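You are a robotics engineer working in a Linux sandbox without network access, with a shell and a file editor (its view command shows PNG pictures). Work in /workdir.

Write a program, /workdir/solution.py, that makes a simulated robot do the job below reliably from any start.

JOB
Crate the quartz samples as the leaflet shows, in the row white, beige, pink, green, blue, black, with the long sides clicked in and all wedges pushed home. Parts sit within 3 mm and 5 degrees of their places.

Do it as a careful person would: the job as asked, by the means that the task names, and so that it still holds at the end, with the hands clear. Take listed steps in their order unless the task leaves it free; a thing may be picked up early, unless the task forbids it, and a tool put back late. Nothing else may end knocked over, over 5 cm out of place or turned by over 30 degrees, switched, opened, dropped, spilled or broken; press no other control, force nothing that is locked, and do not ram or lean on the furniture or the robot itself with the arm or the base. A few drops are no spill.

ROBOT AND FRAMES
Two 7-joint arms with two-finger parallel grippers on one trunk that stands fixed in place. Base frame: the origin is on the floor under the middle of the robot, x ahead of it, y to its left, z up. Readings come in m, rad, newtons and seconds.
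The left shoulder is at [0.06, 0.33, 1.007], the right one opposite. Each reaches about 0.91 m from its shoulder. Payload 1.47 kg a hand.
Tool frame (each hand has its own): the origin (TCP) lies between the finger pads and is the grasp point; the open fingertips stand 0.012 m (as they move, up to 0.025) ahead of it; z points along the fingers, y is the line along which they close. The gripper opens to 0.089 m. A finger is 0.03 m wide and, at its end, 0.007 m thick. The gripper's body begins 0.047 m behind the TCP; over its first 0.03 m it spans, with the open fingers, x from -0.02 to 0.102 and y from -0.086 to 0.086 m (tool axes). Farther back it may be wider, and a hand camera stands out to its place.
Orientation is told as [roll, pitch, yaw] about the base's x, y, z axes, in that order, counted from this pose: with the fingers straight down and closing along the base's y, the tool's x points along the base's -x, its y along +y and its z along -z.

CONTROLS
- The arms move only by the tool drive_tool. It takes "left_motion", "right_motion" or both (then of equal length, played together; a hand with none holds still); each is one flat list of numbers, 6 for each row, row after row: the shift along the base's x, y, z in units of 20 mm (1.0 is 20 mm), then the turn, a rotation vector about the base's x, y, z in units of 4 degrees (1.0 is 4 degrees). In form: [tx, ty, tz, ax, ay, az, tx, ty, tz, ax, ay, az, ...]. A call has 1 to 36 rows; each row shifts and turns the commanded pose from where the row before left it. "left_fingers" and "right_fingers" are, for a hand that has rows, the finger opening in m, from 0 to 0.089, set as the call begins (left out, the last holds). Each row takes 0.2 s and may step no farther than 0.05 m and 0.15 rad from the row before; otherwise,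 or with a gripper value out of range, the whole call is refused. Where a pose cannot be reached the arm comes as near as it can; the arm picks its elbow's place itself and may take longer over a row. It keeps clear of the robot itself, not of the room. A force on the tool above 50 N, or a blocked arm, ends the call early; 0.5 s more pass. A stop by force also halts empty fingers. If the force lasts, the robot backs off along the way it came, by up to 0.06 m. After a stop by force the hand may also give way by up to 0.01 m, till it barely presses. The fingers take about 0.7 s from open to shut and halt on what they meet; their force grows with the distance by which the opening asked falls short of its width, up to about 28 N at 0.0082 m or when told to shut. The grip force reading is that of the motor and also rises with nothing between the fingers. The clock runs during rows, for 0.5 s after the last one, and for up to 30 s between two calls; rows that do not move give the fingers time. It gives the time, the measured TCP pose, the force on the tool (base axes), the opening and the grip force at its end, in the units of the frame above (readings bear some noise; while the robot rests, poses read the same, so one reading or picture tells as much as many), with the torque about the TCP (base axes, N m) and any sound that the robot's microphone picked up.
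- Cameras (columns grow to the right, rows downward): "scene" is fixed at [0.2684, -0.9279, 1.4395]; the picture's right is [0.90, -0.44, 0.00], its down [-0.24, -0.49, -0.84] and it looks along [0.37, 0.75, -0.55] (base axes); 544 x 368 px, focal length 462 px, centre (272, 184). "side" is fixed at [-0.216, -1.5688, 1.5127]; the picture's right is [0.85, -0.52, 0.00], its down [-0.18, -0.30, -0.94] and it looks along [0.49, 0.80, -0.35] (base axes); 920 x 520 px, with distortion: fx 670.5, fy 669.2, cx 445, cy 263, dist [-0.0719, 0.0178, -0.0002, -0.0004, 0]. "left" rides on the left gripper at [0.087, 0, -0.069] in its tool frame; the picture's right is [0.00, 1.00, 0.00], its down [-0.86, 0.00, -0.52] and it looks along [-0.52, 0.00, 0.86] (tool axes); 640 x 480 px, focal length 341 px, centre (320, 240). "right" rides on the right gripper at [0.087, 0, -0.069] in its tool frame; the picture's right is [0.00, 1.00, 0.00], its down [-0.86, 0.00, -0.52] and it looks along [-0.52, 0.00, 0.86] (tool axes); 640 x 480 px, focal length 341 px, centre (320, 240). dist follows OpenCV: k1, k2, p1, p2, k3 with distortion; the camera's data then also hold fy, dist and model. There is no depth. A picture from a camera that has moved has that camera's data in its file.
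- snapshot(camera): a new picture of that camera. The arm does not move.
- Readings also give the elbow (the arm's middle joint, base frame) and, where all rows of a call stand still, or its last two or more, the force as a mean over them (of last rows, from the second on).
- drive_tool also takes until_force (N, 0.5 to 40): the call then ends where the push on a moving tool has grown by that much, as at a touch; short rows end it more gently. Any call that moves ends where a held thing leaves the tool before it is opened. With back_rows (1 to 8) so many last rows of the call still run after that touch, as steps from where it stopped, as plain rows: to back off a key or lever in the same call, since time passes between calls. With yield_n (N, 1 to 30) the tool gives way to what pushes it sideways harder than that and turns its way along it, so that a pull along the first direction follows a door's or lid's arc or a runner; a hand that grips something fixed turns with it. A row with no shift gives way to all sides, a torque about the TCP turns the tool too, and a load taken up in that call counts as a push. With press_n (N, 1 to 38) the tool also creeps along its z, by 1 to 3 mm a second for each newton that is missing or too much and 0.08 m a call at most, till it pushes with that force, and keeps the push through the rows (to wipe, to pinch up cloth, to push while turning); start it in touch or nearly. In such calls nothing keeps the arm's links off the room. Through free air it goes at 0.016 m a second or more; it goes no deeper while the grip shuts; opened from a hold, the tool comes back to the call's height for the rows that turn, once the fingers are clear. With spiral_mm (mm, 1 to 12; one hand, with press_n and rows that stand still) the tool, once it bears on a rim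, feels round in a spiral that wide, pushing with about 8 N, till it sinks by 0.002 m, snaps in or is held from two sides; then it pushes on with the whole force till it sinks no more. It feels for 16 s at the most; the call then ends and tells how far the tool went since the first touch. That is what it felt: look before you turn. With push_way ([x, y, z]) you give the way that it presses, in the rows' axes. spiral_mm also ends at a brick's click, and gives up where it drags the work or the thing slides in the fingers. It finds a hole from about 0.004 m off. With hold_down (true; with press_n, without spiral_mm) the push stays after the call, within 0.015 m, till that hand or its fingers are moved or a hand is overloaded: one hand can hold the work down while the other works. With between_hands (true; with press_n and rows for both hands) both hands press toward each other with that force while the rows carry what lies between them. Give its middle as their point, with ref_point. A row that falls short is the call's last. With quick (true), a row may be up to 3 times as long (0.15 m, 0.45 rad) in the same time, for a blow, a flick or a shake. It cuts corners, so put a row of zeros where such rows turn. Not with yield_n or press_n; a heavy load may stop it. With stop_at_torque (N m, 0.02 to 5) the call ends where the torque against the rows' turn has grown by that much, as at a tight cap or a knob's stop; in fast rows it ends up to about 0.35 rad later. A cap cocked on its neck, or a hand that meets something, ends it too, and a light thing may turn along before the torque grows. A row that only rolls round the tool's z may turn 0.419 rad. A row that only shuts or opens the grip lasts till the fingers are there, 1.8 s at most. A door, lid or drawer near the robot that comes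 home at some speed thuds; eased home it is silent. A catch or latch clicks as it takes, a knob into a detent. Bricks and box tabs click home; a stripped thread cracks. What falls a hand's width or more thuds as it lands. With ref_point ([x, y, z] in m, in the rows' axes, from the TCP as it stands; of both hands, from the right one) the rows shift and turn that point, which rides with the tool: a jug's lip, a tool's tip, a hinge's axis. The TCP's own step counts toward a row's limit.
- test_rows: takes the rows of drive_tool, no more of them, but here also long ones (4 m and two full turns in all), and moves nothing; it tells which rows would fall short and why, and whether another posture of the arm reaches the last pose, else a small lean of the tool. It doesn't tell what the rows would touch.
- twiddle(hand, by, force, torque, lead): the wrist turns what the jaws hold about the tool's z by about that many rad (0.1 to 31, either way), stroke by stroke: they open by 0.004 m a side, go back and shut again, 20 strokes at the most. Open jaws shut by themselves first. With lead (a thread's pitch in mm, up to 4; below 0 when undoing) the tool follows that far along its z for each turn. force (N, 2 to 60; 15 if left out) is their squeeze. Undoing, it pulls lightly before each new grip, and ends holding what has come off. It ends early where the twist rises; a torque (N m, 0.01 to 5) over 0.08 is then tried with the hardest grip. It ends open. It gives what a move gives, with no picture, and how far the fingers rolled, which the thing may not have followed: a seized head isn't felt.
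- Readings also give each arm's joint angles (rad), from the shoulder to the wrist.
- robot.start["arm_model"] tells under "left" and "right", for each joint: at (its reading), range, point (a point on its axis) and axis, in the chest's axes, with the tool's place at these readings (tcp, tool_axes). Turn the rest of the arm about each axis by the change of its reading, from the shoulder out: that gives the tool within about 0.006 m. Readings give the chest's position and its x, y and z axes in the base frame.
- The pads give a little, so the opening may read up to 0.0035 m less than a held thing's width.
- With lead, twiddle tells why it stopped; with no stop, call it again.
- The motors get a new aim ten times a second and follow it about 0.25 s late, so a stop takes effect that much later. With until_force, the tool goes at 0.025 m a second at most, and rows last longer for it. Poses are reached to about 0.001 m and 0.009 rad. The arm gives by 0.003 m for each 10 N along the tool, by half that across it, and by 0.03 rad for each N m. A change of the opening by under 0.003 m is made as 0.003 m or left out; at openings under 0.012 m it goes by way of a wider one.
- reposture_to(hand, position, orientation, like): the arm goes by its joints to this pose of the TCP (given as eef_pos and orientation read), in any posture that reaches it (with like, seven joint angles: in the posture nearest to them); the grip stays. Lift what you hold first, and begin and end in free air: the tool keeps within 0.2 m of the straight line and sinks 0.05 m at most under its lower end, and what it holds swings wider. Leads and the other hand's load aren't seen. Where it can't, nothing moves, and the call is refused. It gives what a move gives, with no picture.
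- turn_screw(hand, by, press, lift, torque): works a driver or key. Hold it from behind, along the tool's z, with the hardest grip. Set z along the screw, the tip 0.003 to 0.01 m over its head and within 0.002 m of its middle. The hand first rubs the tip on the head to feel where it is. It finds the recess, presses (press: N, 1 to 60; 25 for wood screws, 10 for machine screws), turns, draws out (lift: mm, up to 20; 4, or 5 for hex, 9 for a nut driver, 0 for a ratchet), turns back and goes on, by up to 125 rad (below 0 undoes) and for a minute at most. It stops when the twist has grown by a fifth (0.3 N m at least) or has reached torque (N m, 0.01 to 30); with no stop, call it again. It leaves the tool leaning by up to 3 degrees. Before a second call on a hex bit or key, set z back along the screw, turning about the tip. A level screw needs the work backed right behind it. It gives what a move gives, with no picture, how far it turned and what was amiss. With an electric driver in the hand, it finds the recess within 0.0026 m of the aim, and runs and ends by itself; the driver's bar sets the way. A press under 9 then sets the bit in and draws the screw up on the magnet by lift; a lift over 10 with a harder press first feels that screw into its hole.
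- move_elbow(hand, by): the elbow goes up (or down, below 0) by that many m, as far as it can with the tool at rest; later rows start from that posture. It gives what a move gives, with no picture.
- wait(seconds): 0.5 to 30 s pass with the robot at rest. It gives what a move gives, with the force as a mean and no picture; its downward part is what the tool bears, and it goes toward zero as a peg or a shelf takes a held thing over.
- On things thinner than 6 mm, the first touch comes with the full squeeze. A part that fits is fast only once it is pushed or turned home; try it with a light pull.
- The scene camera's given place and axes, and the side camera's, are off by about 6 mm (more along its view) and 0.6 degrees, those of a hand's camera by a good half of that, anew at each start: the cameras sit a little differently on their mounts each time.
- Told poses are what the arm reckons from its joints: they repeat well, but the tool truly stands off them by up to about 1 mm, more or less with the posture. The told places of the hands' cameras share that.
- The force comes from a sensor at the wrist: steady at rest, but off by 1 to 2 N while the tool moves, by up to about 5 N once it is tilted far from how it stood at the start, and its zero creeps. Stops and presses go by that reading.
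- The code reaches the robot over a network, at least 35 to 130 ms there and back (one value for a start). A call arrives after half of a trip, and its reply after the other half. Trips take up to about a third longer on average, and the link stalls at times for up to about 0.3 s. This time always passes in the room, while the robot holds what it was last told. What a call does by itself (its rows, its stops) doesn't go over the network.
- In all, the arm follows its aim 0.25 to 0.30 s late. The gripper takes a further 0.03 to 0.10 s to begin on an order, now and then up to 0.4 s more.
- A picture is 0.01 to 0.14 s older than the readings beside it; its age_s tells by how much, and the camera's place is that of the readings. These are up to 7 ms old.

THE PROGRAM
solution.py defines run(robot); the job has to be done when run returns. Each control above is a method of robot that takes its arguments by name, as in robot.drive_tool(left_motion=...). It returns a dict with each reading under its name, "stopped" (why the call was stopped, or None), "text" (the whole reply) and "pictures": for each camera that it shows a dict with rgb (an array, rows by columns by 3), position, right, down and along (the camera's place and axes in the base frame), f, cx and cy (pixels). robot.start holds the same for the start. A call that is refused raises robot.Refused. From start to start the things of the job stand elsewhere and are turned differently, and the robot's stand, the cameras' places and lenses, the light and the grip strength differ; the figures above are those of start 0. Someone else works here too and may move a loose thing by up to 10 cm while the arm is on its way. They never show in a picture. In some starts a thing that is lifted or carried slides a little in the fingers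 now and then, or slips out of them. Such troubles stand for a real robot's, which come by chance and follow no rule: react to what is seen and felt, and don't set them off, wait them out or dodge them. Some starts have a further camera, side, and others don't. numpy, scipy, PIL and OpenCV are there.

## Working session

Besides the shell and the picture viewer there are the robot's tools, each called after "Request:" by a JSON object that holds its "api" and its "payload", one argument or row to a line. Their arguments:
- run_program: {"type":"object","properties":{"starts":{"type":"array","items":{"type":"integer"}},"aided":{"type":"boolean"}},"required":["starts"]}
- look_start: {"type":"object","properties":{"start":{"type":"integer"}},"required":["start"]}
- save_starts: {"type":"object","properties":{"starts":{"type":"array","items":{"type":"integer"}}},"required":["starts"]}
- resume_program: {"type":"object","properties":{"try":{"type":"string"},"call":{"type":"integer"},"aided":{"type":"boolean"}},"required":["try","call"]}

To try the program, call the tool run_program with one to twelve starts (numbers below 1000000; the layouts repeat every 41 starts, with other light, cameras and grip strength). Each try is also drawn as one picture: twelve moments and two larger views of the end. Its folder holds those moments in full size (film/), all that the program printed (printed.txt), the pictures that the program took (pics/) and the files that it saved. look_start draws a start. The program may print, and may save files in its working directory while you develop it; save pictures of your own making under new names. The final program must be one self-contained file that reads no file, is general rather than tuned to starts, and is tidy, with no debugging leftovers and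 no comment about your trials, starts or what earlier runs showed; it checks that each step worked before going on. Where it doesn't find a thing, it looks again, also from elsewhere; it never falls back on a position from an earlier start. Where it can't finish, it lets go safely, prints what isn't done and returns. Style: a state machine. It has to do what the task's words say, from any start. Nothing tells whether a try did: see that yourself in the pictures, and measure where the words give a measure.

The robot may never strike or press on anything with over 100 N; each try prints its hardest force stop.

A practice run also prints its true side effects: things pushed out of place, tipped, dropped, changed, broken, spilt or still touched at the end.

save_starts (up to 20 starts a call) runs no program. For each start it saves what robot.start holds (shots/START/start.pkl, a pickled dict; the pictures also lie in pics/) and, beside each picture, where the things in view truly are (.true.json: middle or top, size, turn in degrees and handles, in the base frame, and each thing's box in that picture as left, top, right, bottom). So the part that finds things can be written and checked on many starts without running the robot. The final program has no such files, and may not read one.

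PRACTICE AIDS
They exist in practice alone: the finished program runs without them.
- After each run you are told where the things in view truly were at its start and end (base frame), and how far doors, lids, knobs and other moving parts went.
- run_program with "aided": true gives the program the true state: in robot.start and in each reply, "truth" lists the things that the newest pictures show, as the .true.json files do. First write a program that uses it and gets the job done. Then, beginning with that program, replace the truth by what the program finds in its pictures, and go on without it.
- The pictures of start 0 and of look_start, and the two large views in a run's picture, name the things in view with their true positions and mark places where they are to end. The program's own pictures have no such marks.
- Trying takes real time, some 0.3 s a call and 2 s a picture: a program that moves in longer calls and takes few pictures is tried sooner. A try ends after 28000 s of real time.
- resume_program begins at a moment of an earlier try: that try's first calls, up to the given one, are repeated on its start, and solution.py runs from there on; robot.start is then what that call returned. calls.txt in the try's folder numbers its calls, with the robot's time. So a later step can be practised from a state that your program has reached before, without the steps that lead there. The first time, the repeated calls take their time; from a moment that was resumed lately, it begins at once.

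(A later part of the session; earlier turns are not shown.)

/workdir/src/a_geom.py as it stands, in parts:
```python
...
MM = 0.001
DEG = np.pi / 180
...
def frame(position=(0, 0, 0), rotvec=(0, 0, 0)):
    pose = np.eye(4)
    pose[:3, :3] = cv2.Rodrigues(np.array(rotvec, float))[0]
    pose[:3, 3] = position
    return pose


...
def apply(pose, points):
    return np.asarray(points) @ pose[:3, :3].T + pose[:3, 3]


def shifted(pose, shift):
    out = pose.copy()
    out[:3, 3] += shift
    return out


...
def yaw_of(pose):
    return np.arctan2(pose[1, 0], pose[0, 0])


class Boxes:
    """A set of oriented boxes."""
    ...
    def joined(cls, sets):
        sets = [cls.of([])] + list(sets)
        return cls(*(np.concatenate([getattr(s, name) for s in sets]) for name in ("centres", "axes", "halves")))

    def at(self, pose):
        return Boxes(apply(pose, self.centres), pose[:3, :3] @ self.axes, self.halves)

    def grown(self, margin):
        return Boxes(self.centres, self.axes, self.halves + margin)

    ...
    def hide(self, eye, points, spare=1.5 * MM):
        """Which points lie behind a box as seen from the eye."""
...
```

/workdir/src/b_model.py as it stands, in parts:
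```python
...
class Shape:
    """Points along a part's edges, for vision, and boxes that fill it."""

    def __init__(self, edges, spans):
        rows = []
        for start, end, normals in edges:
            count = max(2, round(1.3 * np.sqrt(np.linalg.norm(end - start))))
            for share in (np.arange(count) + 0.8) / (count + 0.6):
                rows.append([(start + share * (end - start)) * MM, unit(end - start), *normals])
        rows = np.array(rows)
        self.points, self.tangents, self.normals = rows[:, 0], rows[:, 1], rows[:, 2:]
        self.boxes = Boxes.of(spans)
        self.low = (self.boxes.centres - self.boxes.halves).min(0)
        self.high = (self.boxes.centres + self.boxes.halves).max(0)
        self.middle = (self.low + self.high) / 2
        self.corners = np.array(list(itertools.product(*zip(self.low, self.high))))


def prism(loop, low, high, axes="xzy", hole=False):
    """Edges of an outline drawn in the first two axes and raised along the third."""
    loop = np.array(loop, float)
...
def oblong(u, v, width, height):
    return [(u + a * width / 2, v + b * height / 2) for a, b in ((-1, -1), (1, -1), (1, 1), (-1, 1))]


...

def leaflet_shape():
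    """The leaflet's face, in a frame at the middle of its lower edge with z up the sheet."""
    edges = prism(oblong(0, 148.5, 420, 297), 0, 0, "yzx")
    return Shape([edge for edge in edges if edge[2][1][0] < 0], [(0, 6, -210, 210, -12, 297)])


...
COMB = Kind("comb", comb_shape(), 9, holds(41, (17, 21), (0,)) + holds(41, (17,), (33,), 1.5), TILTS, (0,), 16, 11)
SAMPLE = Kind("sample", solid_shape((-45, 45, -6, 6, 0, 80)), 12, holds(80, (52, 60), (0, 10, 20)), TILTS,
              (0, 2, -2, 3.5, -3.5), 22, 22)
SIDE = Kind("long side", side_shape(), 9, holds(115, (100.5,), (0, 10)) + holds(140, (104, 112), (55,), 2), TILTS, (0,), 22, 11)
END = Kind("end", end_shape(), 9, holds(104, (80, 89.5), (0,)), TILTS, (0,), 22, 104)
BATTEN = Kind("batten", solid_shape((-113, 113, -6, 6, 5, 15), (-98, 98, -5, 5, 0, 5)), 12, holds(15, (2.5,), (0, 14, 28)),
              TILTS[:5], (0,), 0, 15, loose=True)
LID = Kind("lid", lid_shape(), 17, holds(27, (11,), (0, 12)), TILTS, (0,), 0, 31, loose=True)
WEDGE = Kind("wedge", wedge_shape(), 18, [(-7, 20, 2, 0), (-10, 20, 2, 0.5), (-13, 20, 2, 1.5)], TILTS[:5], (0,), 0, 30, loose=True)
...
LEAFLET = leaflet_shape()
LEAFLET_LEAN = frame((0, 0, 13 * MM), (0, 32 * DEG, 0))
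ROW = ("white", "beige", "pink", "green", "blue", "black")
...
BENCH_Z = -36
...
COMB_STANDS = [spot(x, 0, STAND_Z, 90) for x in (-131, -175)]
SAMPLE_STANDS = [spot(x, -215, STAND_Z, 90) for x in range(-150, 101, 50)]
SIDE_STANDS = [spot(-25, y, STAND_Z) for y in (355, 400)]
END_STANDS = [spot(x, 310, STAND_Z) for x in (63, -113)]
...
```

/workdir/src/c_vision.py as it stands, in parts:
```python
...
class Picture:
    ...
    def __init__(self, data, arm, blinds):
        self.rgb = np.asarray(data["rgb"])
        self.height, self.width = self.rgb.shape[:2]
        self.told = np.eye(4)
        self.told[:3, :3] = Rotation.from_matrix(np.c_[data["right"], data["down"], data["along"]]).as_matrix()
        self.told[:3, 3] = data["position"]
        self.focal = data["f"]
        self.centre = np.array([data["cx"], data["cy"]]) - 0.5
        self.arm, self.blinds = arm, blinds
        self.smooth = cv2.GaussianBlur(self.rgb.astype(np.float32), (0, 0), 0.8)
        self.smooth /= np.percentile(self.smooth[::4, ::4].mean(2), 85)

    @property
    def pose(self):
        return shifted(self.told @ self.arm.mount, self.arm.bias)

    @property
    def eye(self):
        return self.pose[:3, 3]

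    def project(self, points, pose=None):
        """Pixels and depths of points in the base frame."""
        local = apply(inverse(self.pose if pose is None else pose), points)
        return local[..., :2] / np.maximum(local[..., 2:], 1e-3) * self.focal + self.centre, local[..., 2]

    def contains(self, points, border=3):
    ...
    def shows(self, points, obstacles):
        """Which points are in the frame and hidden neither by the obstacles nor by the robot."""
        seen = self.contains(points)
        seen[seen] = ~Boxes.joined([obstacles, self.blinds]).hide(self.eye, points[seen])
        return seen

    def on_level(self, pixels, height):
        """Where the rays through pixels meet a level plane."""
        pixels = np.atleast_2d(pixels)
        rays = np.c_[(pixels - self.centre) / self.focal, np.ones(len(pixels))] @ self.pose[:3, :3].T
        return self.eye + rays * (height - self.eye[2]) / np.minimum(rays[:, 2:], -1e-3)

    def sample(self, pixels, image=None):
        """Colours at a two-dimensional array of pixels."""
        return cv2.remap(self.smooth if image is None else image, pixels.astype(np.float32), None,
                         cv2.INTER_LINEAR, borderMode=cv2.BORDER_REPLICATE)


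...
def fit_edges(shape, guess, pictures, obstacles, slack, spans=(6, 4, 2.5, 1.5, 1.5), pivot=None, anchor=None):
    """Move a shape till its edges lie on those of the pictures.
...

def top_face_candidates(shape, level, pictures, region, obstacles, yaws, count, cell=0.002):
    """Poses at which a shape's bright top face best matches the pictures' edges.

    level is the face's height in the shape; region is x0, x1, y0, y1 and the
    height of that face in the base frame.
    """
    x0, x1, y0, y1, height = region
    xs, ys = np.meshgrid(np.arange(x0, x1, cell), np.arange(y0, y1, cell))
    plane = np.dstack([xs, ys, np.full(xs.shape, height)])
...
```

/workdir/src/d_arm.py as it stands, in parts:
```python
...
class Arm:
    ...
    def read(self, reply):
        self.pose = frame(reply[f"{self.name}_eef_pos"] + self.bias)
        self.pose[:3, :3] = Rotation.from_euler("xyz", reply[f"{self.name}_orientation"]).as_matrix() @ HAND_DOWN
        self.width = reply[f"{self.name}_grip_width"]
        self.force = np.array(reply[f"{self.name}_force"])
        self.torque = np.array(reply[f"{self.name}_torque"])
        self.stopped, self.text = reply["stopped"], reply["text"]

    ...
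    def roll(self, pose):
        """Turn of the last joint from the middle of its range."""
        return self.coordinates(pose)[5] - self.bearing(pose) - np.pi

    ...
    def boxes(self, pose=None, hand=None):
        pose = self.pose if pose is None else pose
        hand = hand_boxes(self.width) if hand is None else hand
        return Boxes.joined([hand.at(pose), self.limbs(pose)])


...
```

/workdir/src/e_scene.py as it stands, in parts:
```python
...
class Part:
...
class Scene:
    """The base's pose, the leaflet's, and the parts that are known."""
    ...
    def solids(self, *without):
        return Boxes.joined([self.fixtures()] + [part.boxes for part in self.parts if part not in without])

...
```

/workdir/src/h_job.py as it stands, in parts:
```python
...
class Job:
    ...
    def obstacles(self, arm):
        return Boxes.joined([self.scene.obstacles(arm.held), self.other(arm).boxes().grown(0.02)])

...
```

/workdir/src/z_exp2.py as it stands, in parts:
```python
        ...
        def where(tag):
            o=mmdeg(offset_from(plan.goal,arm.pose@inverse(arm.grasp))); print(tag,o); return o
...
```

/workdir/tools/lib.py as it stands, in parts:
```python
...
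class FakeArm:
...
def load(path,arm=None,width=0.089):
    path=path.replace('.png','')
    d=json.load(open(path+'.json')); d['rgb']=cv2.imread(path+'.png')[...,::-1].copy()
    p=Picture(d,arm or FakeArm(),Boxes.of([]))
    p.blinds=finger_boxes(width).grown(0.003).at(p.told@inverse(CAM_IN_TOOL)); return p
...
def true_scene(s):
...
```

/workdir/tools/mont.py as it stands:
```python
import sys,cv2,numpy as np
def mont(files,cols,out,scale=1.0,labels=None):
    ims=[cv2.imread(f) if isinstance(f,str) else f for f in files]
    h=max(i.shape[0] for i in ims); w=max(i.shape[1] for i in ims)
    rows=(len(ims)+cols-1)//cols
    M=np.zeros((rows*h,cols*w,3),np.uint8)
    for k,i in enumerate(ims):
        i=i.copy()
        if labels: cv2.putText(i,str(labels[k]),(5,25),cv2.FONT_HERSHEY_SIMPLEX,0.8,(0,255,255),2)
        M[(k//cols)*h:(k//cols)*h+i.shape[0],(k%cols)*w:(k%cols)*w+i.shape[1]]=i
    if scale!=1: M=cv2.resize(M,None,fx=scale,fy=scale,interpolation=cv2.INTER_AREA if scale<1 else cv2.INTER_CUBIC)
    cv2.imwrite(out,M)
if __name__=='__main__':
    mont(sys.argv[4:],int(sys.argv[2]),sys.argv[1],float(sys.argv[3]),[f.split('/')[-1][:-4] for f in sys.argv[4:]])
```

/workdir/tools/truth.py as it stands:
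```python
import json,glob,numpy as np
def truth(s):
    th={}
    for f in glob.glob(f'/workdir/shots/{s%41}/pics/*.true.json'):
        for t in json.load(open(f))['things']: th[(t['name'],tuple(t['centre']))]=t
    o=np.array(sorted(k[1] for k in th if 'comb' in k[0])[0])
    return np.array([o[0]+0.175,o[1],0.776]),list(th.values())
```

```bash
cd /workdir; python3 - <<'E'
s=open('src/b_model.py').read()
s=s.replace('''    """Points along a part's edges, for vision, and boxes that fill it."""
''','''    """Points along a part's edges and on its faces, for vision, and boxes that fill it."""
''')
s=s.replace('''        self.corners = np.array(list(itertools.product(*zip(self.low, self.high))))
''','''        self.corners = np.array(list(itertools.product(*zip(self.low, self.high))))
        spots = np.array([np.roll((side, u, v), axis) for axis in range(3) for side in (-1, 1)
                          for u in (-0.55, 0, 0.55) for v in (-0.55, 0, 0.55)])
        self.skin = self.boxes.centres[:, None] + spots * self.boxes.halves[:, None]
''')
s=s.replace('''def leaflet_shape():
    """The leaflet's face, in a frame at the middle of its lower edge with z up the sheet."""
    edges = prism(oblong(0, 148.5, 420, 297), 0, 0, "yzx")
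    return Shape([edge for edge in edges if edge[2][1][0] < 0], [(0, 6, -210, 210, -12, 297)])
''','''def leaflet_shape():
    """The leaflet as if it lay flat, from the middle of its lower edge."""
    edges = prism(oblong(148.5, 0, 297, 420), 0, 0, "xyz")
    return Shape([edge for edge in edges if edge[2][1][2] > 0], [(-12, 297, -210, 210, -6, 0)])
''')
s=s.replace("LEAFLET_LEAN = frame((0, 0, 13 * MM), (0, 32 * DEG, 0))","LEAFLET_LEAN = frame((0, 0, 13 * MM), (0, -58 * DEG, 0))")
open('src/b_model.py','w').write(s)
s=open('src/c_vision.py').read()
s=s[:s.index('def top_face_candidates')]
s=s.replace('''        self.smooth /= np.percentile(self.smooth[::4, ::4].mean(2), 85)
''','''        self.smooth /= np.percentile(self.smooth[::4, ::4].mean(2), 85)

    @functools.cached_property
    def red(self):
        red, green, blue = self.smooth.transpose(2, 0, 1)
        return red - green - np.maximum(green - blue, 0) > 0.45 * red + 0.02

    @functools.cached_property
    def blue(self):
        return self.smooth[..., 2] > 1.1 * self.smooth[..., 0] + 0.02

    @functools.cached_property
    def paper(self):
        return (self.smooth[..., 2] > 0.78 * self.smooth[..., 0]) & (self.smooth[..., 2] > 0.5)
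''')
s=s.replace('''    def sample(self, pixels, image=None):
        """Colours at a two-dimensional array of pixels."""
        return cv2.remap(self.smooth if image is None else image, pixels.astype(np.float32), None,
                         cv2.INTER_LINEAR, borderMode=cv2.BORDER_REPLICATE)
''','''    def sample(self, pixels):
        """Colours at a two-dimensional array of pixels."""
        return cv2.remap(self.smooth, pixels.astype(np.float32), None, cv2.INTER_LINEAR, borderMode=cv2.BORDER_REPLICATE)

    def values(self, layer, points, obstacles):
        """What one of the picture's layers holds at those of the points that it shows."""
        columns, rows = np.round(self.project(points[self.shows(points, obstacles)])[0]).astype(int).T
        return getattr(self, layer)[rows, columns]
''')
s+='''def skin_values(pictures, layer, shape, pose, obstacles, boxes=slice(None)):
    """A layer's values on the visible faces of some of a shape's boxes."""
    solid = Boxes.joined([obstacles.grown(MM), shape.boxes.at(pose)])
    points = apply(pose, shape.skin[boxes].reshape(-1, 3))
    return np.concatenate([picture.values(layer, points, solid) for picture in pictures])


def edge_map(pictures, plane, obstacles):
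    """Strength and doubled direction of the edges that the pictures agree on in a level plane."""
    total, views = np.zeros((3,) + plane.shape[:2], np.float32), np.zeros(plane.shape[:2], np.float32)
    coarse = plane[::3, ::3]
    for picture in pictures:
        seen = picture.shows(coarse.reshape(-1, 3), obstacles).reshape(coarse.shape[:2]).astype(np.uint8)
        if not seen.any():
            continue
        seen = cv2.resize(cv2.erode(seen, np.ones((2, 2))), views.shape[::-1], interpolation=cv2.INTER_NEAREST)
        view = cv2.GaussianBlur(picture.sample(picture.project(plane)[0]), (0, 0), 0.8)
        dx, dy = cv2.Sobel(view, -1, 1, 0) / 8, cv2.Sobel(view, -1, 0, 1) / 8
        tensor = np.array([dx * dx + dy * dy, dx * dx - dy * dy, 2 * dx * dy]).sum(3)
        total += tensor / (tensor[0] + 0.0006) * seen
        views += seen
    return total[1:] / np.maximum(views, 1)


def outline_matches(shape, rest, pictures, region, obstacles, yaws, count, cell=0.002):
    """Poses at which the outline of a shape's top face best matches the pictures.

    rest is the shape's pose on a level floor; region is x0, x1, y0, y1 and that floor's height.
    """
    points, normals = apply(rest, shape.points), shape.normals @ rest[:3, :3].T
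    upward = normals[..., 2].max(1) > 0.99
    levels, counts = np.unique(points[upward, 2].round(4), return_counts=True)
    level = levels[counts >= 0.8 * counts.max()].max()
    on_top = upward & (np.abs(points[:, 2] - level) < 1e-4)
    points, (tx, ty, _) = points[on_top, :2], (shape.tangents[on_top] @ rest[:3, :3].T).T

    x0, x1, y0, y1, floor = region
    xs, ys = np.meshgrid(np.arange(x0, x1, cell), np.arange(y0, y1, cell))
    pad = int(np.linalg.norm(points, axis=1).max() / cell) + 2
    edges = edge_map(pictures, np.dstack([xs, ys, np.full(xs.shape, floor + level)]), obstacles)
    edges = np.pad(edges, ((0, 0), (pad, pad), (pad, pad)))
    best, best_yaw = np.zeros(xs.shape, np.float32), np.zeros(xs.shape)
    for yaw in yaws:
        score = np.zeros(xs.shape, np.float32)
        cells = np.round(points @ frame(rotvec=(0, 0, yaw))[:2, :2].T / cell).astype(int) + pad
        for (i, j), angle in zip(cells, 2 * (np.arctan2(ty, tx) + yaw)):
            window = edges[:, j:j + xs.shape[0], i:i + xs.shape[1]]
            score -= math.cos(angle) * window[0] + math.sin(angle) * window[1]
        best_yaw[score > best] = yaw
        best = np.maximum(best, score)
    found = []
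    for _ in range(count):
        j, i = np.unravel_index(best.argmax(), best.shape)
        found.append(frame((xs[j, i], ys[j, i], floor), (0, 0, best_yaw[j, i])) @ rest)
        best[np.hypot(xs - xs[j, i], ys - ys[j, i]) < 0.02] = 0
    return found


def slack_on_floor(pose, shift, turn):
    """Slack for a fit in which a part slides and turns on a level floor."""
    upright = np.abs(pose[2, :3]) > 0.7
    return np.r_[np.where(upright, 0.7, shift), np.where(upright, turn, 0.5)]


def red_patches(picture, floor, obstacles):
    """Where on a floor the wedge-sized red patches are that no known thing accounts for."""
    _, labels, stats, _ = cv2.connectedComponentsWithStats(picture.red.astype(np.uint8))
    patches = []
    for label in np.nonzero(stats[1:, 4] > 25)[0] + 1:
        pixels = np.argwhere(labels == label)[:, ::-1]
        sample = picture.on_level(pixels[::max(1, len(pixels) // 150)], floor + 9 * MM)
        free = sample[~obstacles.hide(picture.eye, sample)]
        if len(free) > 0.2 * len(sample):
            area = len(pixels) * len(free) / len(sample) * (picture.project(free.mean(0))[1] / picture.focal) ** 2
            if 120 < area / MM ** 2 < 2600 and np.linalg.norm(free - free.mean(0), axis=1).max() < 0.07:
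                patches.append(free)
    return patches


def wedge_matches(patch, picture, floor, rests, obstacles, count):
    """Poses at which a wedge best covers a red patch and nothing else."""
    beyond = picture.eye + 1.5 * (patch - picture.eye)
    weights = WEDGE.shape.boxes.halves.prod(1)
    centre = weights @ WEDGE.shape.boxes.centres / weights.sum()
    scored = []
    for rest, yaw in itertools.product(rests, np.arange(0, 360, 15) * DEG):
        pose = frame((0, 0, floor), (0, 0, yaw)) @ rest
        pose = shifted(pose, (patch.mean(0) - apply(pose, centre)) * (1, 1, 0))
        red = skin_values([picture], "red", WEDGE.shape, pose, obstacles)
        covered = WEDGE.shape.boxes.at(pose).hide(picture.eye, beyond).mean()
        scored.append((covered * red.sum() / max(len(red), 1), pose))
    return [pose for _, pose in sorted(scored, key=lambda match: -match[0])[:count]]


'''
open('src/c_vision.py','w').write(s)
E
cat >> tools/lib.py <<'E'
def survey_of(run):
    s=int(run.split('start')[1]); cal=pickle.load(open(f'/workdir/runs/{run}/cal.pkl','rb'))
    arms={}
    for n in cal:
        a=FakeArm(); a.mount=cal[n][0]; a.bias=cal['left'][1][:3,3]-cal[n][1][:3,3]; arms[n]=a
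    pics=[load(f,arms[f.split('_')[-1][:-4]]) for f in sorted(glob.glob(f'/workdir/runs/{run}/pics/*_left.png')+glob.glob(f'/workdir/runs/{run}/pics/*_right.png')) if '/000_' not in f]
    tr=true_scene(s); sc=Scene(); sc.station=cal['left'][1]; sc.surveyed=True
    for k,st in((COMB,COMB_STANDS),(SIDE,SIDE_STANDS),(END,END_STANDS),(SAMPLE,SAMPLE_STANDS)): sc.parts+=[Part(k,sc.station@x) for x in st]
    return sc,pics,tr
RUNS='007_start8 007_start29 009_start18 009_start12 009_start22 009_start25 009_start33 009_start34 009_start3 010_start36'.split()
E
cat > tools/t3.py <<'E'
exec(open('/workdir/tools/lib.py').read())
ims=[]
for run in RUNS:
    sc,pics,tr=survey_of(run); t=time.time()
    P=sc.station[:3,3]; fl=P[2]+BENCH_Z*MM
    region=(P[0]-0.28,P[0]+0.3,P[1]-0.6,P[1]+0.6,fl)
    def rel(p): return np.round(np.r_[(p[:3,3]-P)[:2]*1000,yaw_of(p)/DEG],1)
    for kind,n,step in((LID,2,2),(BATTEN,5,1.5)):
        ob=sc.solids().grown(0.002); t=time.time()
        c=outline_matches(kind.shape,np.eye(4),pics,region,ob,np.arange(0,180,step)*DEG,n); t1=time.time()-t
        fits=[fit_edges(kind.shape,g,pics,sc.solids(),slack_on_floor(g,4,2)) for g in c]
        print(run,kind.name,[(rel(f.pose).tolist(),round(f.share,2),f.count) for f in fits],round(t1,1),round(time.time()-t,1))
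        if kind is LID: sc.parts.append(Part(LID,fits[0].pose))
    print('   true',[(p.kind.name,np.round(np.r_[(p.pose[:3,3]-tr.station[:3,3])[:2]*1000,yaw_of(p.pose)/DEG]).tolist()) for p in tr.parts if p.kind in(LID,BATTEN)])
E
python3 tools/t3.py
```

```text
007_start8 lid [([-30.9, -419.8, 34.8], 0.75, 1542), ([59.5, -356.9, 34.8], 0.35, 1406)] 2.9 3.0
007_start8 batten [([50.0, 228.8, 0.7], 0.74, 1117), ([22.9, 181.1, 2.1], 0.77, 1121), ([41.0, 181.7, 2.1], 0.6, 1145), ([35.2, 228.6, 0.6], 0.61, 1117), ([5.1, 180.4, 2.1], 0.6, 1123)] 1.5 1.8
   true [('batten', [50.0, 229.0, 1.0]), ('batten', [23.0, 181.0, -178.0]), ('lid', [-31.0, -419.0, 35.0])]
007_start29 lid [([-25.7, -391.5, 9.4], 0.71, 1864), ([82.6, -373.5, 9.4], 0.38, 1544)] 2.5 2.6
007_start29 batten [([115.8, 261.0, 8.7], 0.68, 896), ([135.2, 199.3, -0.9], 0.71, 955), ([120.0, 199.5, -0.8], 0.58, 980), ([149.4, 199.1, -0.9], 0.57, 926), ([131.9, 263.5, 8.6], 0.54, 861)] 1.4 1.6
   true [('batten', [135.0, 200.0, 179.0]), ('batten', [116.0, 261.0, 9.0]), ('lid', [-25.0, -392.0, 9.0])]
009_start18 lid [([46.4, -452.8, 38.7], 0.67, 1524), ([113.3, -536.3, 38.6], 0.31, 1066)] 2.5 2.6
009_start18 batten [([-33.7, 493.6, 22.1], 0.63, 199), ([11.4, 166.2, 3.4], 0.66, 1026), ([-4.0, 165.3, 3.4], 0.53, 1022), ([-13.8, 489.4, 22.2], 0.36, 159), ([-54.2, 485.3, 22.2], 0.51, 189)] 1.6 1.8
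   true [('batten', [11.0, 167.0, -177.0]), ('lid', [46.0, -453.0, 39.0])]
009_start12 lid [([17.1, -397.0, 14.0], 0.72, 1353), ([-8.8, -293.3, 14.0], 0.3, 1189)] 3.0 3.1
009_start12 batten [([219.1, 108.0, 113.7], 0.73, 925), ([26.2, 265.4, -0.4], 0.7, 778), ([228.5, 86.4, 113.6], 0.58, 934), ([-4.3, 265.6, -0.4], 0.56, 746), ([209.8, 129.5, 113.8], 0.56, 898)] 1.6 1.8
   true [('batten', [26.0, 266.0, 0.0]), ('batten', [219.0, 108.0, -66.0]), ('lid', [18.0, -397.0, -166.0])]
009_start22 lid [([-23.3, -455.6, 149.0], 0.67, 1221), ([32.1, -363.8, 148.9], 0.21, 1307)] 2.8 2.8
009_start22 batten [([92.4, 164.5, -0.2], 0.74, 1039), ([21.7, 231.8, 175.7], 0.72, 1038), ([7.0, 233.0, 175.6], 0.61, 1026), ([37.3, 230.6, 175.6], 0.59, 1049), ([108.6, 164.4, -0.1], 0.6, 1078)] 1.5 1.8
   true [('batten', [93.0, 164.0, 0.0]), ('batten', [22.0, 232.0, -4.0]), ('lid', [-24.0, -455.0, -31.0])]
009_start25 lid [([-8.8, -442.7, 108.6], 0.63, 1436), ([92.4, -408.3, 109.1], 0.23, 1510)] 2.6 2.7
009_start25 batten [([215.1, 18.9, 54.1], 0.68, 890), ([140.7, 460.9, 175.4], 0.69, 313), ([198.2, 15.9, 54.1], 0.29, 921), ([158.5, 459.5, 175.5], 0.58, 336), ([224.5, 31.8, 54.0], 0.54, 854)] 1.4 1.6
   true [('batten', [140.0, 461.0, -4.0]), ('batten', [215.0, 20.0, 54.0]), ('lid', [-8.0, -443.0, 109.0])]
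009_start33 lid [([-39.0, -437.2, 69.3], 0.62, 1455), ([-0.3, -334.4, 69.5], 0.34, 1309)] 2.6 2.7
009_start33 batten [([-33.1, 258.0, 177.2], 0.67, 778), ([-218.3, 140.6, 86.0], 0.72, 890), ([-74.4, 260.0, 177.3], 0.45, 765), ([-47.7, 258.7, 177.2], 0.53, 776), ([-220.4, 111.7, 86.0], 0.54, 886)] 1.5 1.7
   true [('batten', [-33.0, 258.0, -2.0]), ('batten', [-219.0, 140.0, 86.0]), ('lid', [-38.0, -438.0, -111.0])]
009_start34 lid [([-39.3, -426.8, 17.9], 0.74, 1248), ([-72.3, -325.0, 17.9], 0.24, 1213)] 2.5 2.6
009_start34 batten [([129.8, 21.4, 100.6], 0.69, 1156), ([-1.0, 244.6, -0.2], 0.76, 1044), ([-18.2, 244.6, -0.2], 0.65, 1041), ([132.6, 7.0, 100.6], 0.57, 1151), ([14.2, 244.5, -0.2], 0.65, 1044)] 1.5 1.7
   true [('batten', [-1.0, 245.0, 0.0]), ('batten', [130.0, 22.0, -79.0]), ('lid', [-40.0, -427.0, -162.0])]
009_start3 lid [([-29.1, -456.6, 136.8], 0.57, 1180), ([44.3, -378.5, 136.8], 0.16, 1381)] 2.8 2.9
009_start3 batten [([20.0, 210.0, 155.3], 0.65, 1050), ([162.9, 55.9, 92.0], 0.61, 1066), ([41.2, 200.2, 155.4], 0.52, 1078), ([164.3, 24.2, 91.7], 0.47, 1046), ([163.0, 70.8, 91.8], 0.49, 980)] 1.6 1.9
   true [('batten', [162.0, 57.0, -88.0]), ('batten', [19.0, 210.0, -25.0]), ('lid', [-28.0, -457.0, 137.0])]
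010_start36 lid [([27.6, -465.6, 9.4], 0.72, 1093), ([10.0, -360.0, 9.4], 0.24, 1256)] 2.6 2.7
010_start36 batten [([107.5, 180.7, 12.5], 0.71, 1054), ([63.2, 254.0, 174.2], 0.71, 985), ([79.6, 252.4, 174.2], 0.59, 989), ([125.1, 184.6, 12.5], 0.56, 1065), ([31.0, 163.7, 12.4], 0.5, 874)] 1.6 1.8
   true [('batten', [63.0, 254.0, 174.0]), ('batten', [107.0, 181.0, 12.0]), ('lid', [28.0, -465.0, 9.0])]
```

```bash
cd /workdir && ls && ls src tools runs && wc -l src/*.py tools/*.py && cat src/a_geom.py src/b_model.py
```

```text
pics
runs
shots
solution.py
src
start0
tools
view
runs:
003_start0
004_start8
005_start8
006_start8
007_start29
007_start8
008_start8
009_start12
009_start15
009_start18
009_start19
009_start22
009_start25
009_start3
009_start33
009_start34
009_start36
010_start36

src:
a_geom.py
b_model.py
c_vision.py
d_arm.py
e_scene.py
f_plan.py
h_job.py
y_dev.py
z_exp1.py
z_exp2.py

tools:
base.py
build.sh
cal8_left.npy
calib0.py
calib1.py
cam.py
lib.py
mont.py
t1.py
t2.py
t3.py
truth.py
  142 src/a_geom.py
  227 src/b_model.py
  285 src/c_vision.py
  214 src/d_arm.py
   93 src/e_scene.py
  134 src/f_plan.py
   90 src/h_job.py
   37 src/y_dev.py
   24 src/z_exp1.py
   69 src/z_exp2.py
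   45 tools/base.py
   12 tools/calib0.py
   58 tools/calib1.py
   38 tools/cam.py
   53 tools/lib.py
   14 tools/mont.py
   10 tools/t1.py
   19 tools/t2.py
   14 tools/t3.py
    7 tools/truth.py
 1585 total
"""Crate six quartz samples as the leaflet shows.

The leaflet's order is: two combs, six samples, two long sides, two ends, two
battens, the lid, four wedges.  Every part is found by fitting its edges to the
hand cameras' pictures, taken by a grasp that the arm can reach at both ends of
the trip, checked in the hand, felt into its seat and checked there.

Poses are 4 x 4 matrices in metres; the tables of shapes and places are in mm.
"""
import functools
import itertools
import math
from dataclasses import dataclass, field

import cv2
import numpy as np
from scipy.optimize import least_squares
from scipy.spatial.transform import Rotation

MM = 0.001
DEG = np.pi / 180
UP = np.array([0.0, 0.0, 1.0])


# --------------------------------------------------------------------------
# Poses and boxes
# --------------------------------------------------------------------------

def frame(position=(0, 0, 0), rotvec=(0, 0, 0)):
    pose = np.eye(4)
    pose[:3, :3] = cv2.Rodrigues(np.array(rotvec, float))[0]
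    pose[:3, 3] = position
    return pose


def spot(x, y, z, yaw=0):
    """An upright pose from millimetres and degrees."""
    return frame(np.array([x, y, z]) * MM, (0, 0, yaw * DEG))


def inverse(pose):
    out = np.eye(4)
    out[:3, :3] = pose[:3, :3].T
    out[:3, 3] = -pose[:3, :3].T @ pose[:3, 3]
    return out


def apply(pose, points):
    return np.asarray(points) @ pose[:3, :3].T + pose[:3, 3]


def shifted(pose, shift):
    out = pose.copy()
    out[:3, 3] += shift
    return out


def unit(vector):
    return vector / np.maximum(np.linalg.norm(vector, axis=-1, keepdims=True), 1e-12)


def rotvec_of(matrix):
    return Rotation.from_matrix(matrix[:3, :3]).as_rotvec()


def step_between(start, end):
    """Shift and rotation vector, in the base's axes, that take start to end."""
    return end[:3, 3] - start[:3, 3], rotvec_of(end[:3, :3] @ start[:3, :3].T)


def offset_from(reference, pose):
    """Shift and rotation vector of a pose in the axes of a reference pose."""
    relative = inverse(reference) @ pose
    return np.r_[relative[:3, 3], rotvec_of(relative)]


def yaw_of(pose):
    return np.arctan2(pose[1, 0], pose[0, 0])


class Boxes:
    """A set of oriented boxes."""

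    def __init__(self, centres, axes, halves):
        self.centres, self.axes, self.halves = centres, axes, halves

    @classmethod
    def of(cls, spans):
        """From rows of x0, x1, y0, y1, z0, z1 in mm."""
        spans = np.array(spans, float).reshape(-1, 3, 2) * MM
        return cls(spans.mean(2), np.tile(np.eye(3), (len(spans), 1, 1)), np.abs(np.diff(spans)[..., 0]) / 2)

    @classmethod
    def joined(cls, sets):
        sets = [cls.of([])] + list(sets)
        return cls(*(np.concatenate([getattr(s, name) for s in sets]) for name in ("centres", "axes", "halves")))

    def at(self, pose):
        return Boxes(apply(pose, self.centres), pose[:3, :3] @ self.axes, self.halves)

    def grown(self, margin):
        return Boxes(self.centres, self.axes, self.halves + margin)

    def extents(self):
        return np.einsum("nij,nj->ni", np.abs(self.axes), self.halves)

    def clearance(self, other, enough=0.03):
        """The least gap to another set by separating axes; below zero they overlap."""
        apart = np.abs(self.centres[:, None] - other.centres) - self.extents()[:, None] - other.extents()
        i, j = np.nonzero(apart.max(2) < enough)
        if not len(i):
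            return enough
        mine, theirs = self.axes[i].transpose(0, 2, 1), other.axes[j].transpose(0, 2, 1)
        crossed = np.cross(mine[:, :, None], theirs[:, None]).reshape(-1, 9, 3)
        ways = np.concatenate([mine, theirs, unit(crossed)], 1)
        gaps = np.abs(ways @ (self.centres[i] - other.centres[j])[..., None])
        gaps -= np.abs(ways @ self.axes[i]) @ self.halves[i][..., None]
        gaps -= np.abs(ways @ other.axes[j]) @ other.halves[j][..., None]
        gaps[np.abs(ways).sum(2) < 0.5] = -1
        return min(enough, gaps.max(1).min())

    def hide(self, eye, points, spare=1.5 * MM):
        """Which points lie behind a box as seen from the eye."""
        rays = points - eye
        lengths = np.linalg.norm(rays, axis=1)
        rays = rays / lengths[:, None]
        hidden = np.zeros(len(points), bool)
        if not len(points):
            return hidden
        towards = self.centres - eye
        along = rays @ towards.T
        near = (towards ** 2).sum(1) - along ** 2 < (self.halves ** 2).sum(1)
        i, j = np.nonzero(near)
        origin = np.einsum("nij,ni->nj", self.axes[j], -towards[j])
        way = np.einsum("nij,ni->nj", self.axes[j], rays[i])
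        way[np.abs(way) < 1e-9] = 1e-9
        first, second = (-self.halves[j] - origin) / way, (self.halves[j] - origin) / way
        enter, leave = np.minimum(first, second).max(1), np.maximum(first, second).min(1)
        hidden[i[(enter < leave) & (leave > 0) & (enter < lengths[i] - spare)]] = True
        return hidden


# --------------------------------------------------------------------------
# The kit.  A part's x runs along it, y through its thickness, z up from its foot.
# --------------------------------------------------------------------------

class Shape:
    """Points along a part's edges and on its faces, for vision, and boxes that fill it."""

    def __init__(self, edges, spans):
        rows = []
        for start, end, normals in edges:
            count = max(2, round(1.3 * np.sqrt(np.linalg.norm(end - start))))
            for share in (np.arange(count) + 0.8) / (count + 0.6):
                rows.append([(start + share * (end - start)) * MM, unit(end - start), *normals])
        rows = np.array(rows)
        self.points, self.tangents, self.normals = rows[:, 0], rows[:, 1], rows[:, 2:]
        self.boxes = Boxes.of(spans)
        self.low = (self.boxes.centres - self.boxes.halves).min(0)
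        self.high = (self.boxes.centres + self.boxes.halves).max(0)
        self.middle = (self.low + self.high) / 2
        self.corners = np.array(list(itertools.product(*zip(self.low, self.high))))
        spots = np.array([np.roll((side, u, v), axis) for axis in range(3) for side in (-1, 1)
                          for u in (-0.55, 0, 0.55) for v in (-0.55, 0, 0.55)])
        self.skin = self.boxes.centres[:, None] + spots * self.boxes.halves[:, None]


def prism(loop, low, high, axes="xzy", hole=False):
    """Edges of an outline drawn in the first two axes and raised along the third."""
    loop = np.array(loop, float)
    area = np.sum(loop[:, 0] * np.roll(loop[:, 1], -1) - loop[:, 1] * np.roll(loop[:, 0], -1))
    if (area < 0) != hole:
        loop = loop[::-1]
    basis = np.eye(3)[["xyz".index(name) for name in axes]]
    corners = loop @ basis[:2]
    runs = np.roll(loop, -1, 0) - loop
    walls = unit(np.c_[runs[:, 1], -runs[:, 0]]) @ basis[:2]
    edges = []
    for k, corner in enumerate(corners):
        after = corners[(k + 1) % len(corners)]
        if np.linalg.norm(after - corner) > 4:
            edges.append((corner + low * basis[2], after + low * basis[2], (walls[k], -basis[2])))
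            edges.append((corner + high * basis[2], after + high * basis[2], (walls[k], basis[2])))
        if high - low > 4:
            edges.append((corner + low * basis[2], corner + high * basis[2], (walls[k], walls[k - 1])))
    return edges


def oblong(u, v, width, height):
    return [(u + a * width / 2, v + b * height / 2) for a, b in ((-1, -1), (1, -1), (1, 1), (-1, 1))]


def mirrored(half):
    return half + [(-u, v) for u, v in reversed(half)]


def notch(middle, width, floor, mouth, bevel):
    """A bevelled cut in an outline, in order of falling x."""
    right, left, brim = middle + width / 2, middle - width / 2, mouth + np.sign(floor - mouth) * bevel
    return [(right + bevel, mouth), (right, brim), (right, floor), (left, floor), (left, brim), (left - bevel, mouth)]


def block(x0, x1, y0, y1, z0, z1):
    return prism([(x0, y0), (x1, y0), (x1, y1), (x0, y1)], z0, z1, "xyz")


def plate(spans, half=4.5):
    """Boxes for both halves of a plate, from x0, x1, z0, z1 of one half."""
    return [(side * x0, side * x1, -half, half, z0, z1) for x0, x1, z0, z1 in spans
            for side in ((1,) if x0 == -x1 else (1, -1))]


def comb_shape():
    half = [(25, 0), (25, 11), (98, 11), (98, 41)]
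    for middle in (82.5, 49.5, 16.5):
        half += notch(middle, 13.2, 19, 41, 1.5)
    spans = [(-25, 25, 0, 11), (-98, 98, 11, 19), (-9.9, 9.9, 19, 41), (23.1, 42.9, 19, 41),
             (56.1, 75.9, 19, 41), (89.1, 98, 19, 41)]
    return Shape(prism(mirrored(half), -4.5, 4.5), plate(spans))


def side_shape():
    half = [(45, 0), (45, 11), (125, 11), (125, 115), *notch(104.5, 10, 63, 115, 2),
            (73, 115), (73, 142), (69, 146), (41, 146), (37, 142), (37, 115)]
    edges = prism(mirrored(half), -4.5, 4.5)
    for x in (-55, 55):
        edges += prism(oblong(x, 128.8, 14.8, 11.6), -4.5, 4.5, hole=True)
    spans = [(-45, 45, 0, 11), (-125, 125, 11, 63), (-99.5, 99.5, 63, 115), (109.5, 125, 63, 115),
             (37, 73, 115, 123), (37, 47.6, 123, 134.6), (62.4, 73, 123, 134.6), (37, 73, 134.6, 146)]
    return Shape(edges, plate(spans))


def end_shape():
    half = [*notch(53.5, 10, 52, 0, 1.5)[::-1], (74, 0), (74, 104), *notch(26, 13.2, 94, 104, 1.5)]
    spans = [(-48.5, 48.5, 0, 52), (58.5, 74, 0, 52), (-74, 74, 52, 94), (-19.4, 19.4, 94, 104), (32.6, 74, 94, 104)]
    return Shape(prism(mirrored(half), -4.5, 4.5), plate(spans))


def solid_shape(*spans):
    return Shape([edge for span in spans for edge in block(*span)], spans)


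def lid_shape():
    handle = (-88, 88, -8.5, 8.5, 9, 27)
    edges = block(-122, 122, -82, 82, 0, 9) + block(*handle)
    for x, y in itertools.product((-55, 55), (-53.5, 53.5)):
        edges += prism(oblong(x, y, 37.6, 10.6), 0, 9, "xyz", hole=True)
    spans = [handle, (-122, 122, -48.2, 48.2, 0, 9)]
    for side in (-1, 1):
        spans.append((-122, 122, side * 58.8, side * 82, 0, 9))
        spans += [(x0, x1, side * 48.2, side * 58.8, 0, 9) for x0, x1 in ((-122, -73.8), (-36.2, 36.2), (73.8, 122))]
    return Shape(edges, spans)


def wedge_shape():
    head = (-11, 11, -9, 9, 0, 20)
    tongue = prism([(11, -6.5), (29, -6.5), (41, -4), (41, 4), (29, 6.5), (11, 6.5)], 0, 9.5, "xyz")
    for start, end, _ in tongue:
        for corner in (start, end):
            if corner[0] > 40:
                corner[2] = min(corner[2], 6.5)
    return Shape(block(*head) + tongue, [head, (11, 29, -6.5, 6.5, 0, 9.5), (29, 41, -5, 5, 0, 7.5)])


def base_shape():
    edges = prism(oblong(0, 0, 160, 270), 0, 0, "xyz")
    for x, length in ((-53.5, 91), (-26, 51), (26, 51), (53.5, 91)):
        edges += prism(oblong(x, 0, 10, length), 0, 0, "xyz", hole=True)
    return Shape([edge for edge in edges if edge[2][1][2] > 0], [(-80, 80, -135, 135, -36, 0)])


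def leaflet_shape():
    """The leaflet as if it lay flat, from the middle of its lower edge."""
    edges = prism(oblong(148.5, 0, 297, 420), 0, 0, "xyz")
    return Shape([edge for edge in edges if edge[2][1][2] > 0], [(-12, 297, -210, 210, -6, 0)])


@dataclass(eq=False)
class Kind:
    """What the hand needs to know about one kind of part (mm and degrees)."""
    name: str
    shape: Shape
    thickness: float       # between the fingers
    holds: list            # place along the part, top and floor of the fingers' hold, and its cost
    tilts: tuple           # of the hand about the closing line
    leans: tuple           # by which the fingers may tip the part as they shut
    drawn_out: float       # lift that frees it from its stand
    sunk_in: float         # travel from meeting its seat to sitting in it
    loose: bool = False    # it lies on the bench, not in a stand


def holds(top, floors, places, cost=0.0):
    return [(side * along, top, floor, cost + 0.4 * k + 0.3 * n) for k, floor in enumerate(floors)
            for n, along in enumerate(places) for side in ({1, -1} if along else {1})]


TILTS = (0, 8, 16, 24, 32, 40, 48)
COMB = Kind("comb", comb_shape(), 9, holds(41, (17, 21), (0,)) + holds(41, (17,), (33,), 1.5), TILTS, (0,), 16, 11)
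SAMPLE = Kind("sample", solid_shape((-45, 45, -6, 6, 0, 80)), 12, holds(80, (52, 60), (0, 10, 20)), TILTS,
              (0, 2, -2, 3.5, -3.5), 22, 22)
SIDE = Kind("long side", side_shape(), 9, holds(115, (100.5,), (0, 10)) + holds(140, (104, 112), (55,), 2), TILTS, (0,), 22, 11)
END = Kind("end", end_shape(), 9, holds(104, (80, 89.5), (0,)), TILTS, (0,), 22, 104)
BATTEN = Kind("batten", solid_shape((-113, 113, -6, 6, 5, 15), (-98, 98, -5, 5, 0, 5)), 12, holds(15, (2.5,), (0, 14, 28)),
              TILTS[:5], (0,), 0, 15, loose=True)
LID = Kind("lid", lid_shape(), 17, holds(27, (11,), (0, 12)), TILTS, (0,), 0, 31, loose=True)
WEDGE = Kind("wedge", wedge_shape(), 18, [(-7, 20, 2, 0), (-10, 20, 2, 0.5), (-13, 20, 2, 1.5)], TILTS[:5], (0,), 0, 30, loose=True)
BASE = base_shape()
LEAFLET = leaflet_shape()
LEAFLET_LEAN = frame((0, 0, 13 * MM), (0, -58 * DEG, 0))
ROW = ("white", "beige", "pink", "green", "blue", "black")

# Places are given from the middle of the base's top, x away from the robot.
BENCH_Z = -36
STAND_Z = -30
COMB_STANDS = [spot(x, 0, STAND_Z, 90) for x in (-131, -175)]
SAMPLE_STANDS = [spot(x, -215, STAND_Z, 90) for x in range(-150, 101, 50)]
SIDE_STANDS = [spot(-25, y, STAND_Z) for y in (355, 400)]
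END_STANDS = [spot(x, 310, STAND_Z) for x in (63, -113)]
BENCH = Boxes.of([(-400, 600, -900, 900, BENCH_Z - 40, BENCH_Z), (400, 600, -900, 900, BENCH_Z, 600)])
UNSURVEYED = Boxes.of([(-300, 600, -900, 900, BENCH_Z, 130), (210, 600, -600, 160, 130, 250)])


def stand_boxes():
    sets = [Boxes.of([(x0, x1, y0, y1, BENCH_Z, STAND_Z) for x0, x1, y0, y1 in
                      ((-193, -113, -60, 60), (-170, 120, -242, -188), (-190, 140, 292, 418))])]
    for stands, (x0, x1), gap, height in ((COMB_STANDS, (9, 25), 5.3, 15), (SAMPLE_STANDS, (0, 27), 6.8, 20),
                                          (SIDE_STANDS, (23, 39), 5.3, 21), (END_STANDS, (34, 50), 5.3, 21)):
        posts = Boxes.of([(a * x0, a * x1, b * gap, b * (gap + 8), 0, height) for a in (-1, 1) for b in (-1, 1)])
        sets += [posts.at(stand) for stand in stands]
    return Boxes.joined(sets)


STANDS = stand_boxes()


# --------------------------------------------------------------------------
# The hand and the arm
# --------------------------------------------------------------------------

HAND_DOWN = np.diag([-1.0, 1.0, -1.0])
WIDE_OPEN = 0.089
WRIST_BEHIND, WRIST_ASIDE = 0.247, 0.076
FULL_STRETCH, FULL_ROLL = 0.636, 152 * DEG
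CAMERA_IN_TOOL = frame((0.087, 0, -0.069), (0, -31.25 * DEG, 0)) @ frame(rotvec=(0, 0, np.pi / 2))


def tip_ahead(width):
    """How far the fingertips stand ahead of the TCP at an opening."""
    return np.interp(width, (0, 0.02, 0.035, 0.05, 0.07, 0.089), (0.0242, 0.0245, 0.0238, 0.0222, 0.018, 0.012))


def finger_boxes(width):
    w, tip = width / MM / 2, tip_ahead(width) / MM
    spans = [(-15, 15, w, w + 7, tip - 41, tip - 3), (-12, 12, w, w + 7, tip - 3, tip),
             (-8, 8, w + 7, w + 13, tip - 41, tip - 7), (-15, 15, w + 2, w + 19, -48, tip - 38),
             (-9, 9, w + 19, w + 33, -60, tip - 50), (-9, 9, w + 33, min(w + 49, 86), -68, tip - 60)]
    return Boxes.of([(x0, x1, s * y0, s * y1, z0, z1) for x0, x1, y0, y1, z0, z1 in spans for s in (-1, 1)])


HAND_BODY = Boxes.of([(-23, 33, -52, 52, -85, -46), (-37, 37, -52, 52, -150, -85), (-56, -25, -17, 17, -118, -79),
                      (-40, 40, -52, 52, -285, -150)])
HAND_CAMERA = Boxes.of([(71, 111, -14, 14, -98, -60), (33, 75, -6, 6, -126, -86)])


@functools.lru_cache(64)
def hand_boxes(width):
    return Boxes.joined([finger_boxes(width), HAND_BODY, HAND_CAMERA])
```

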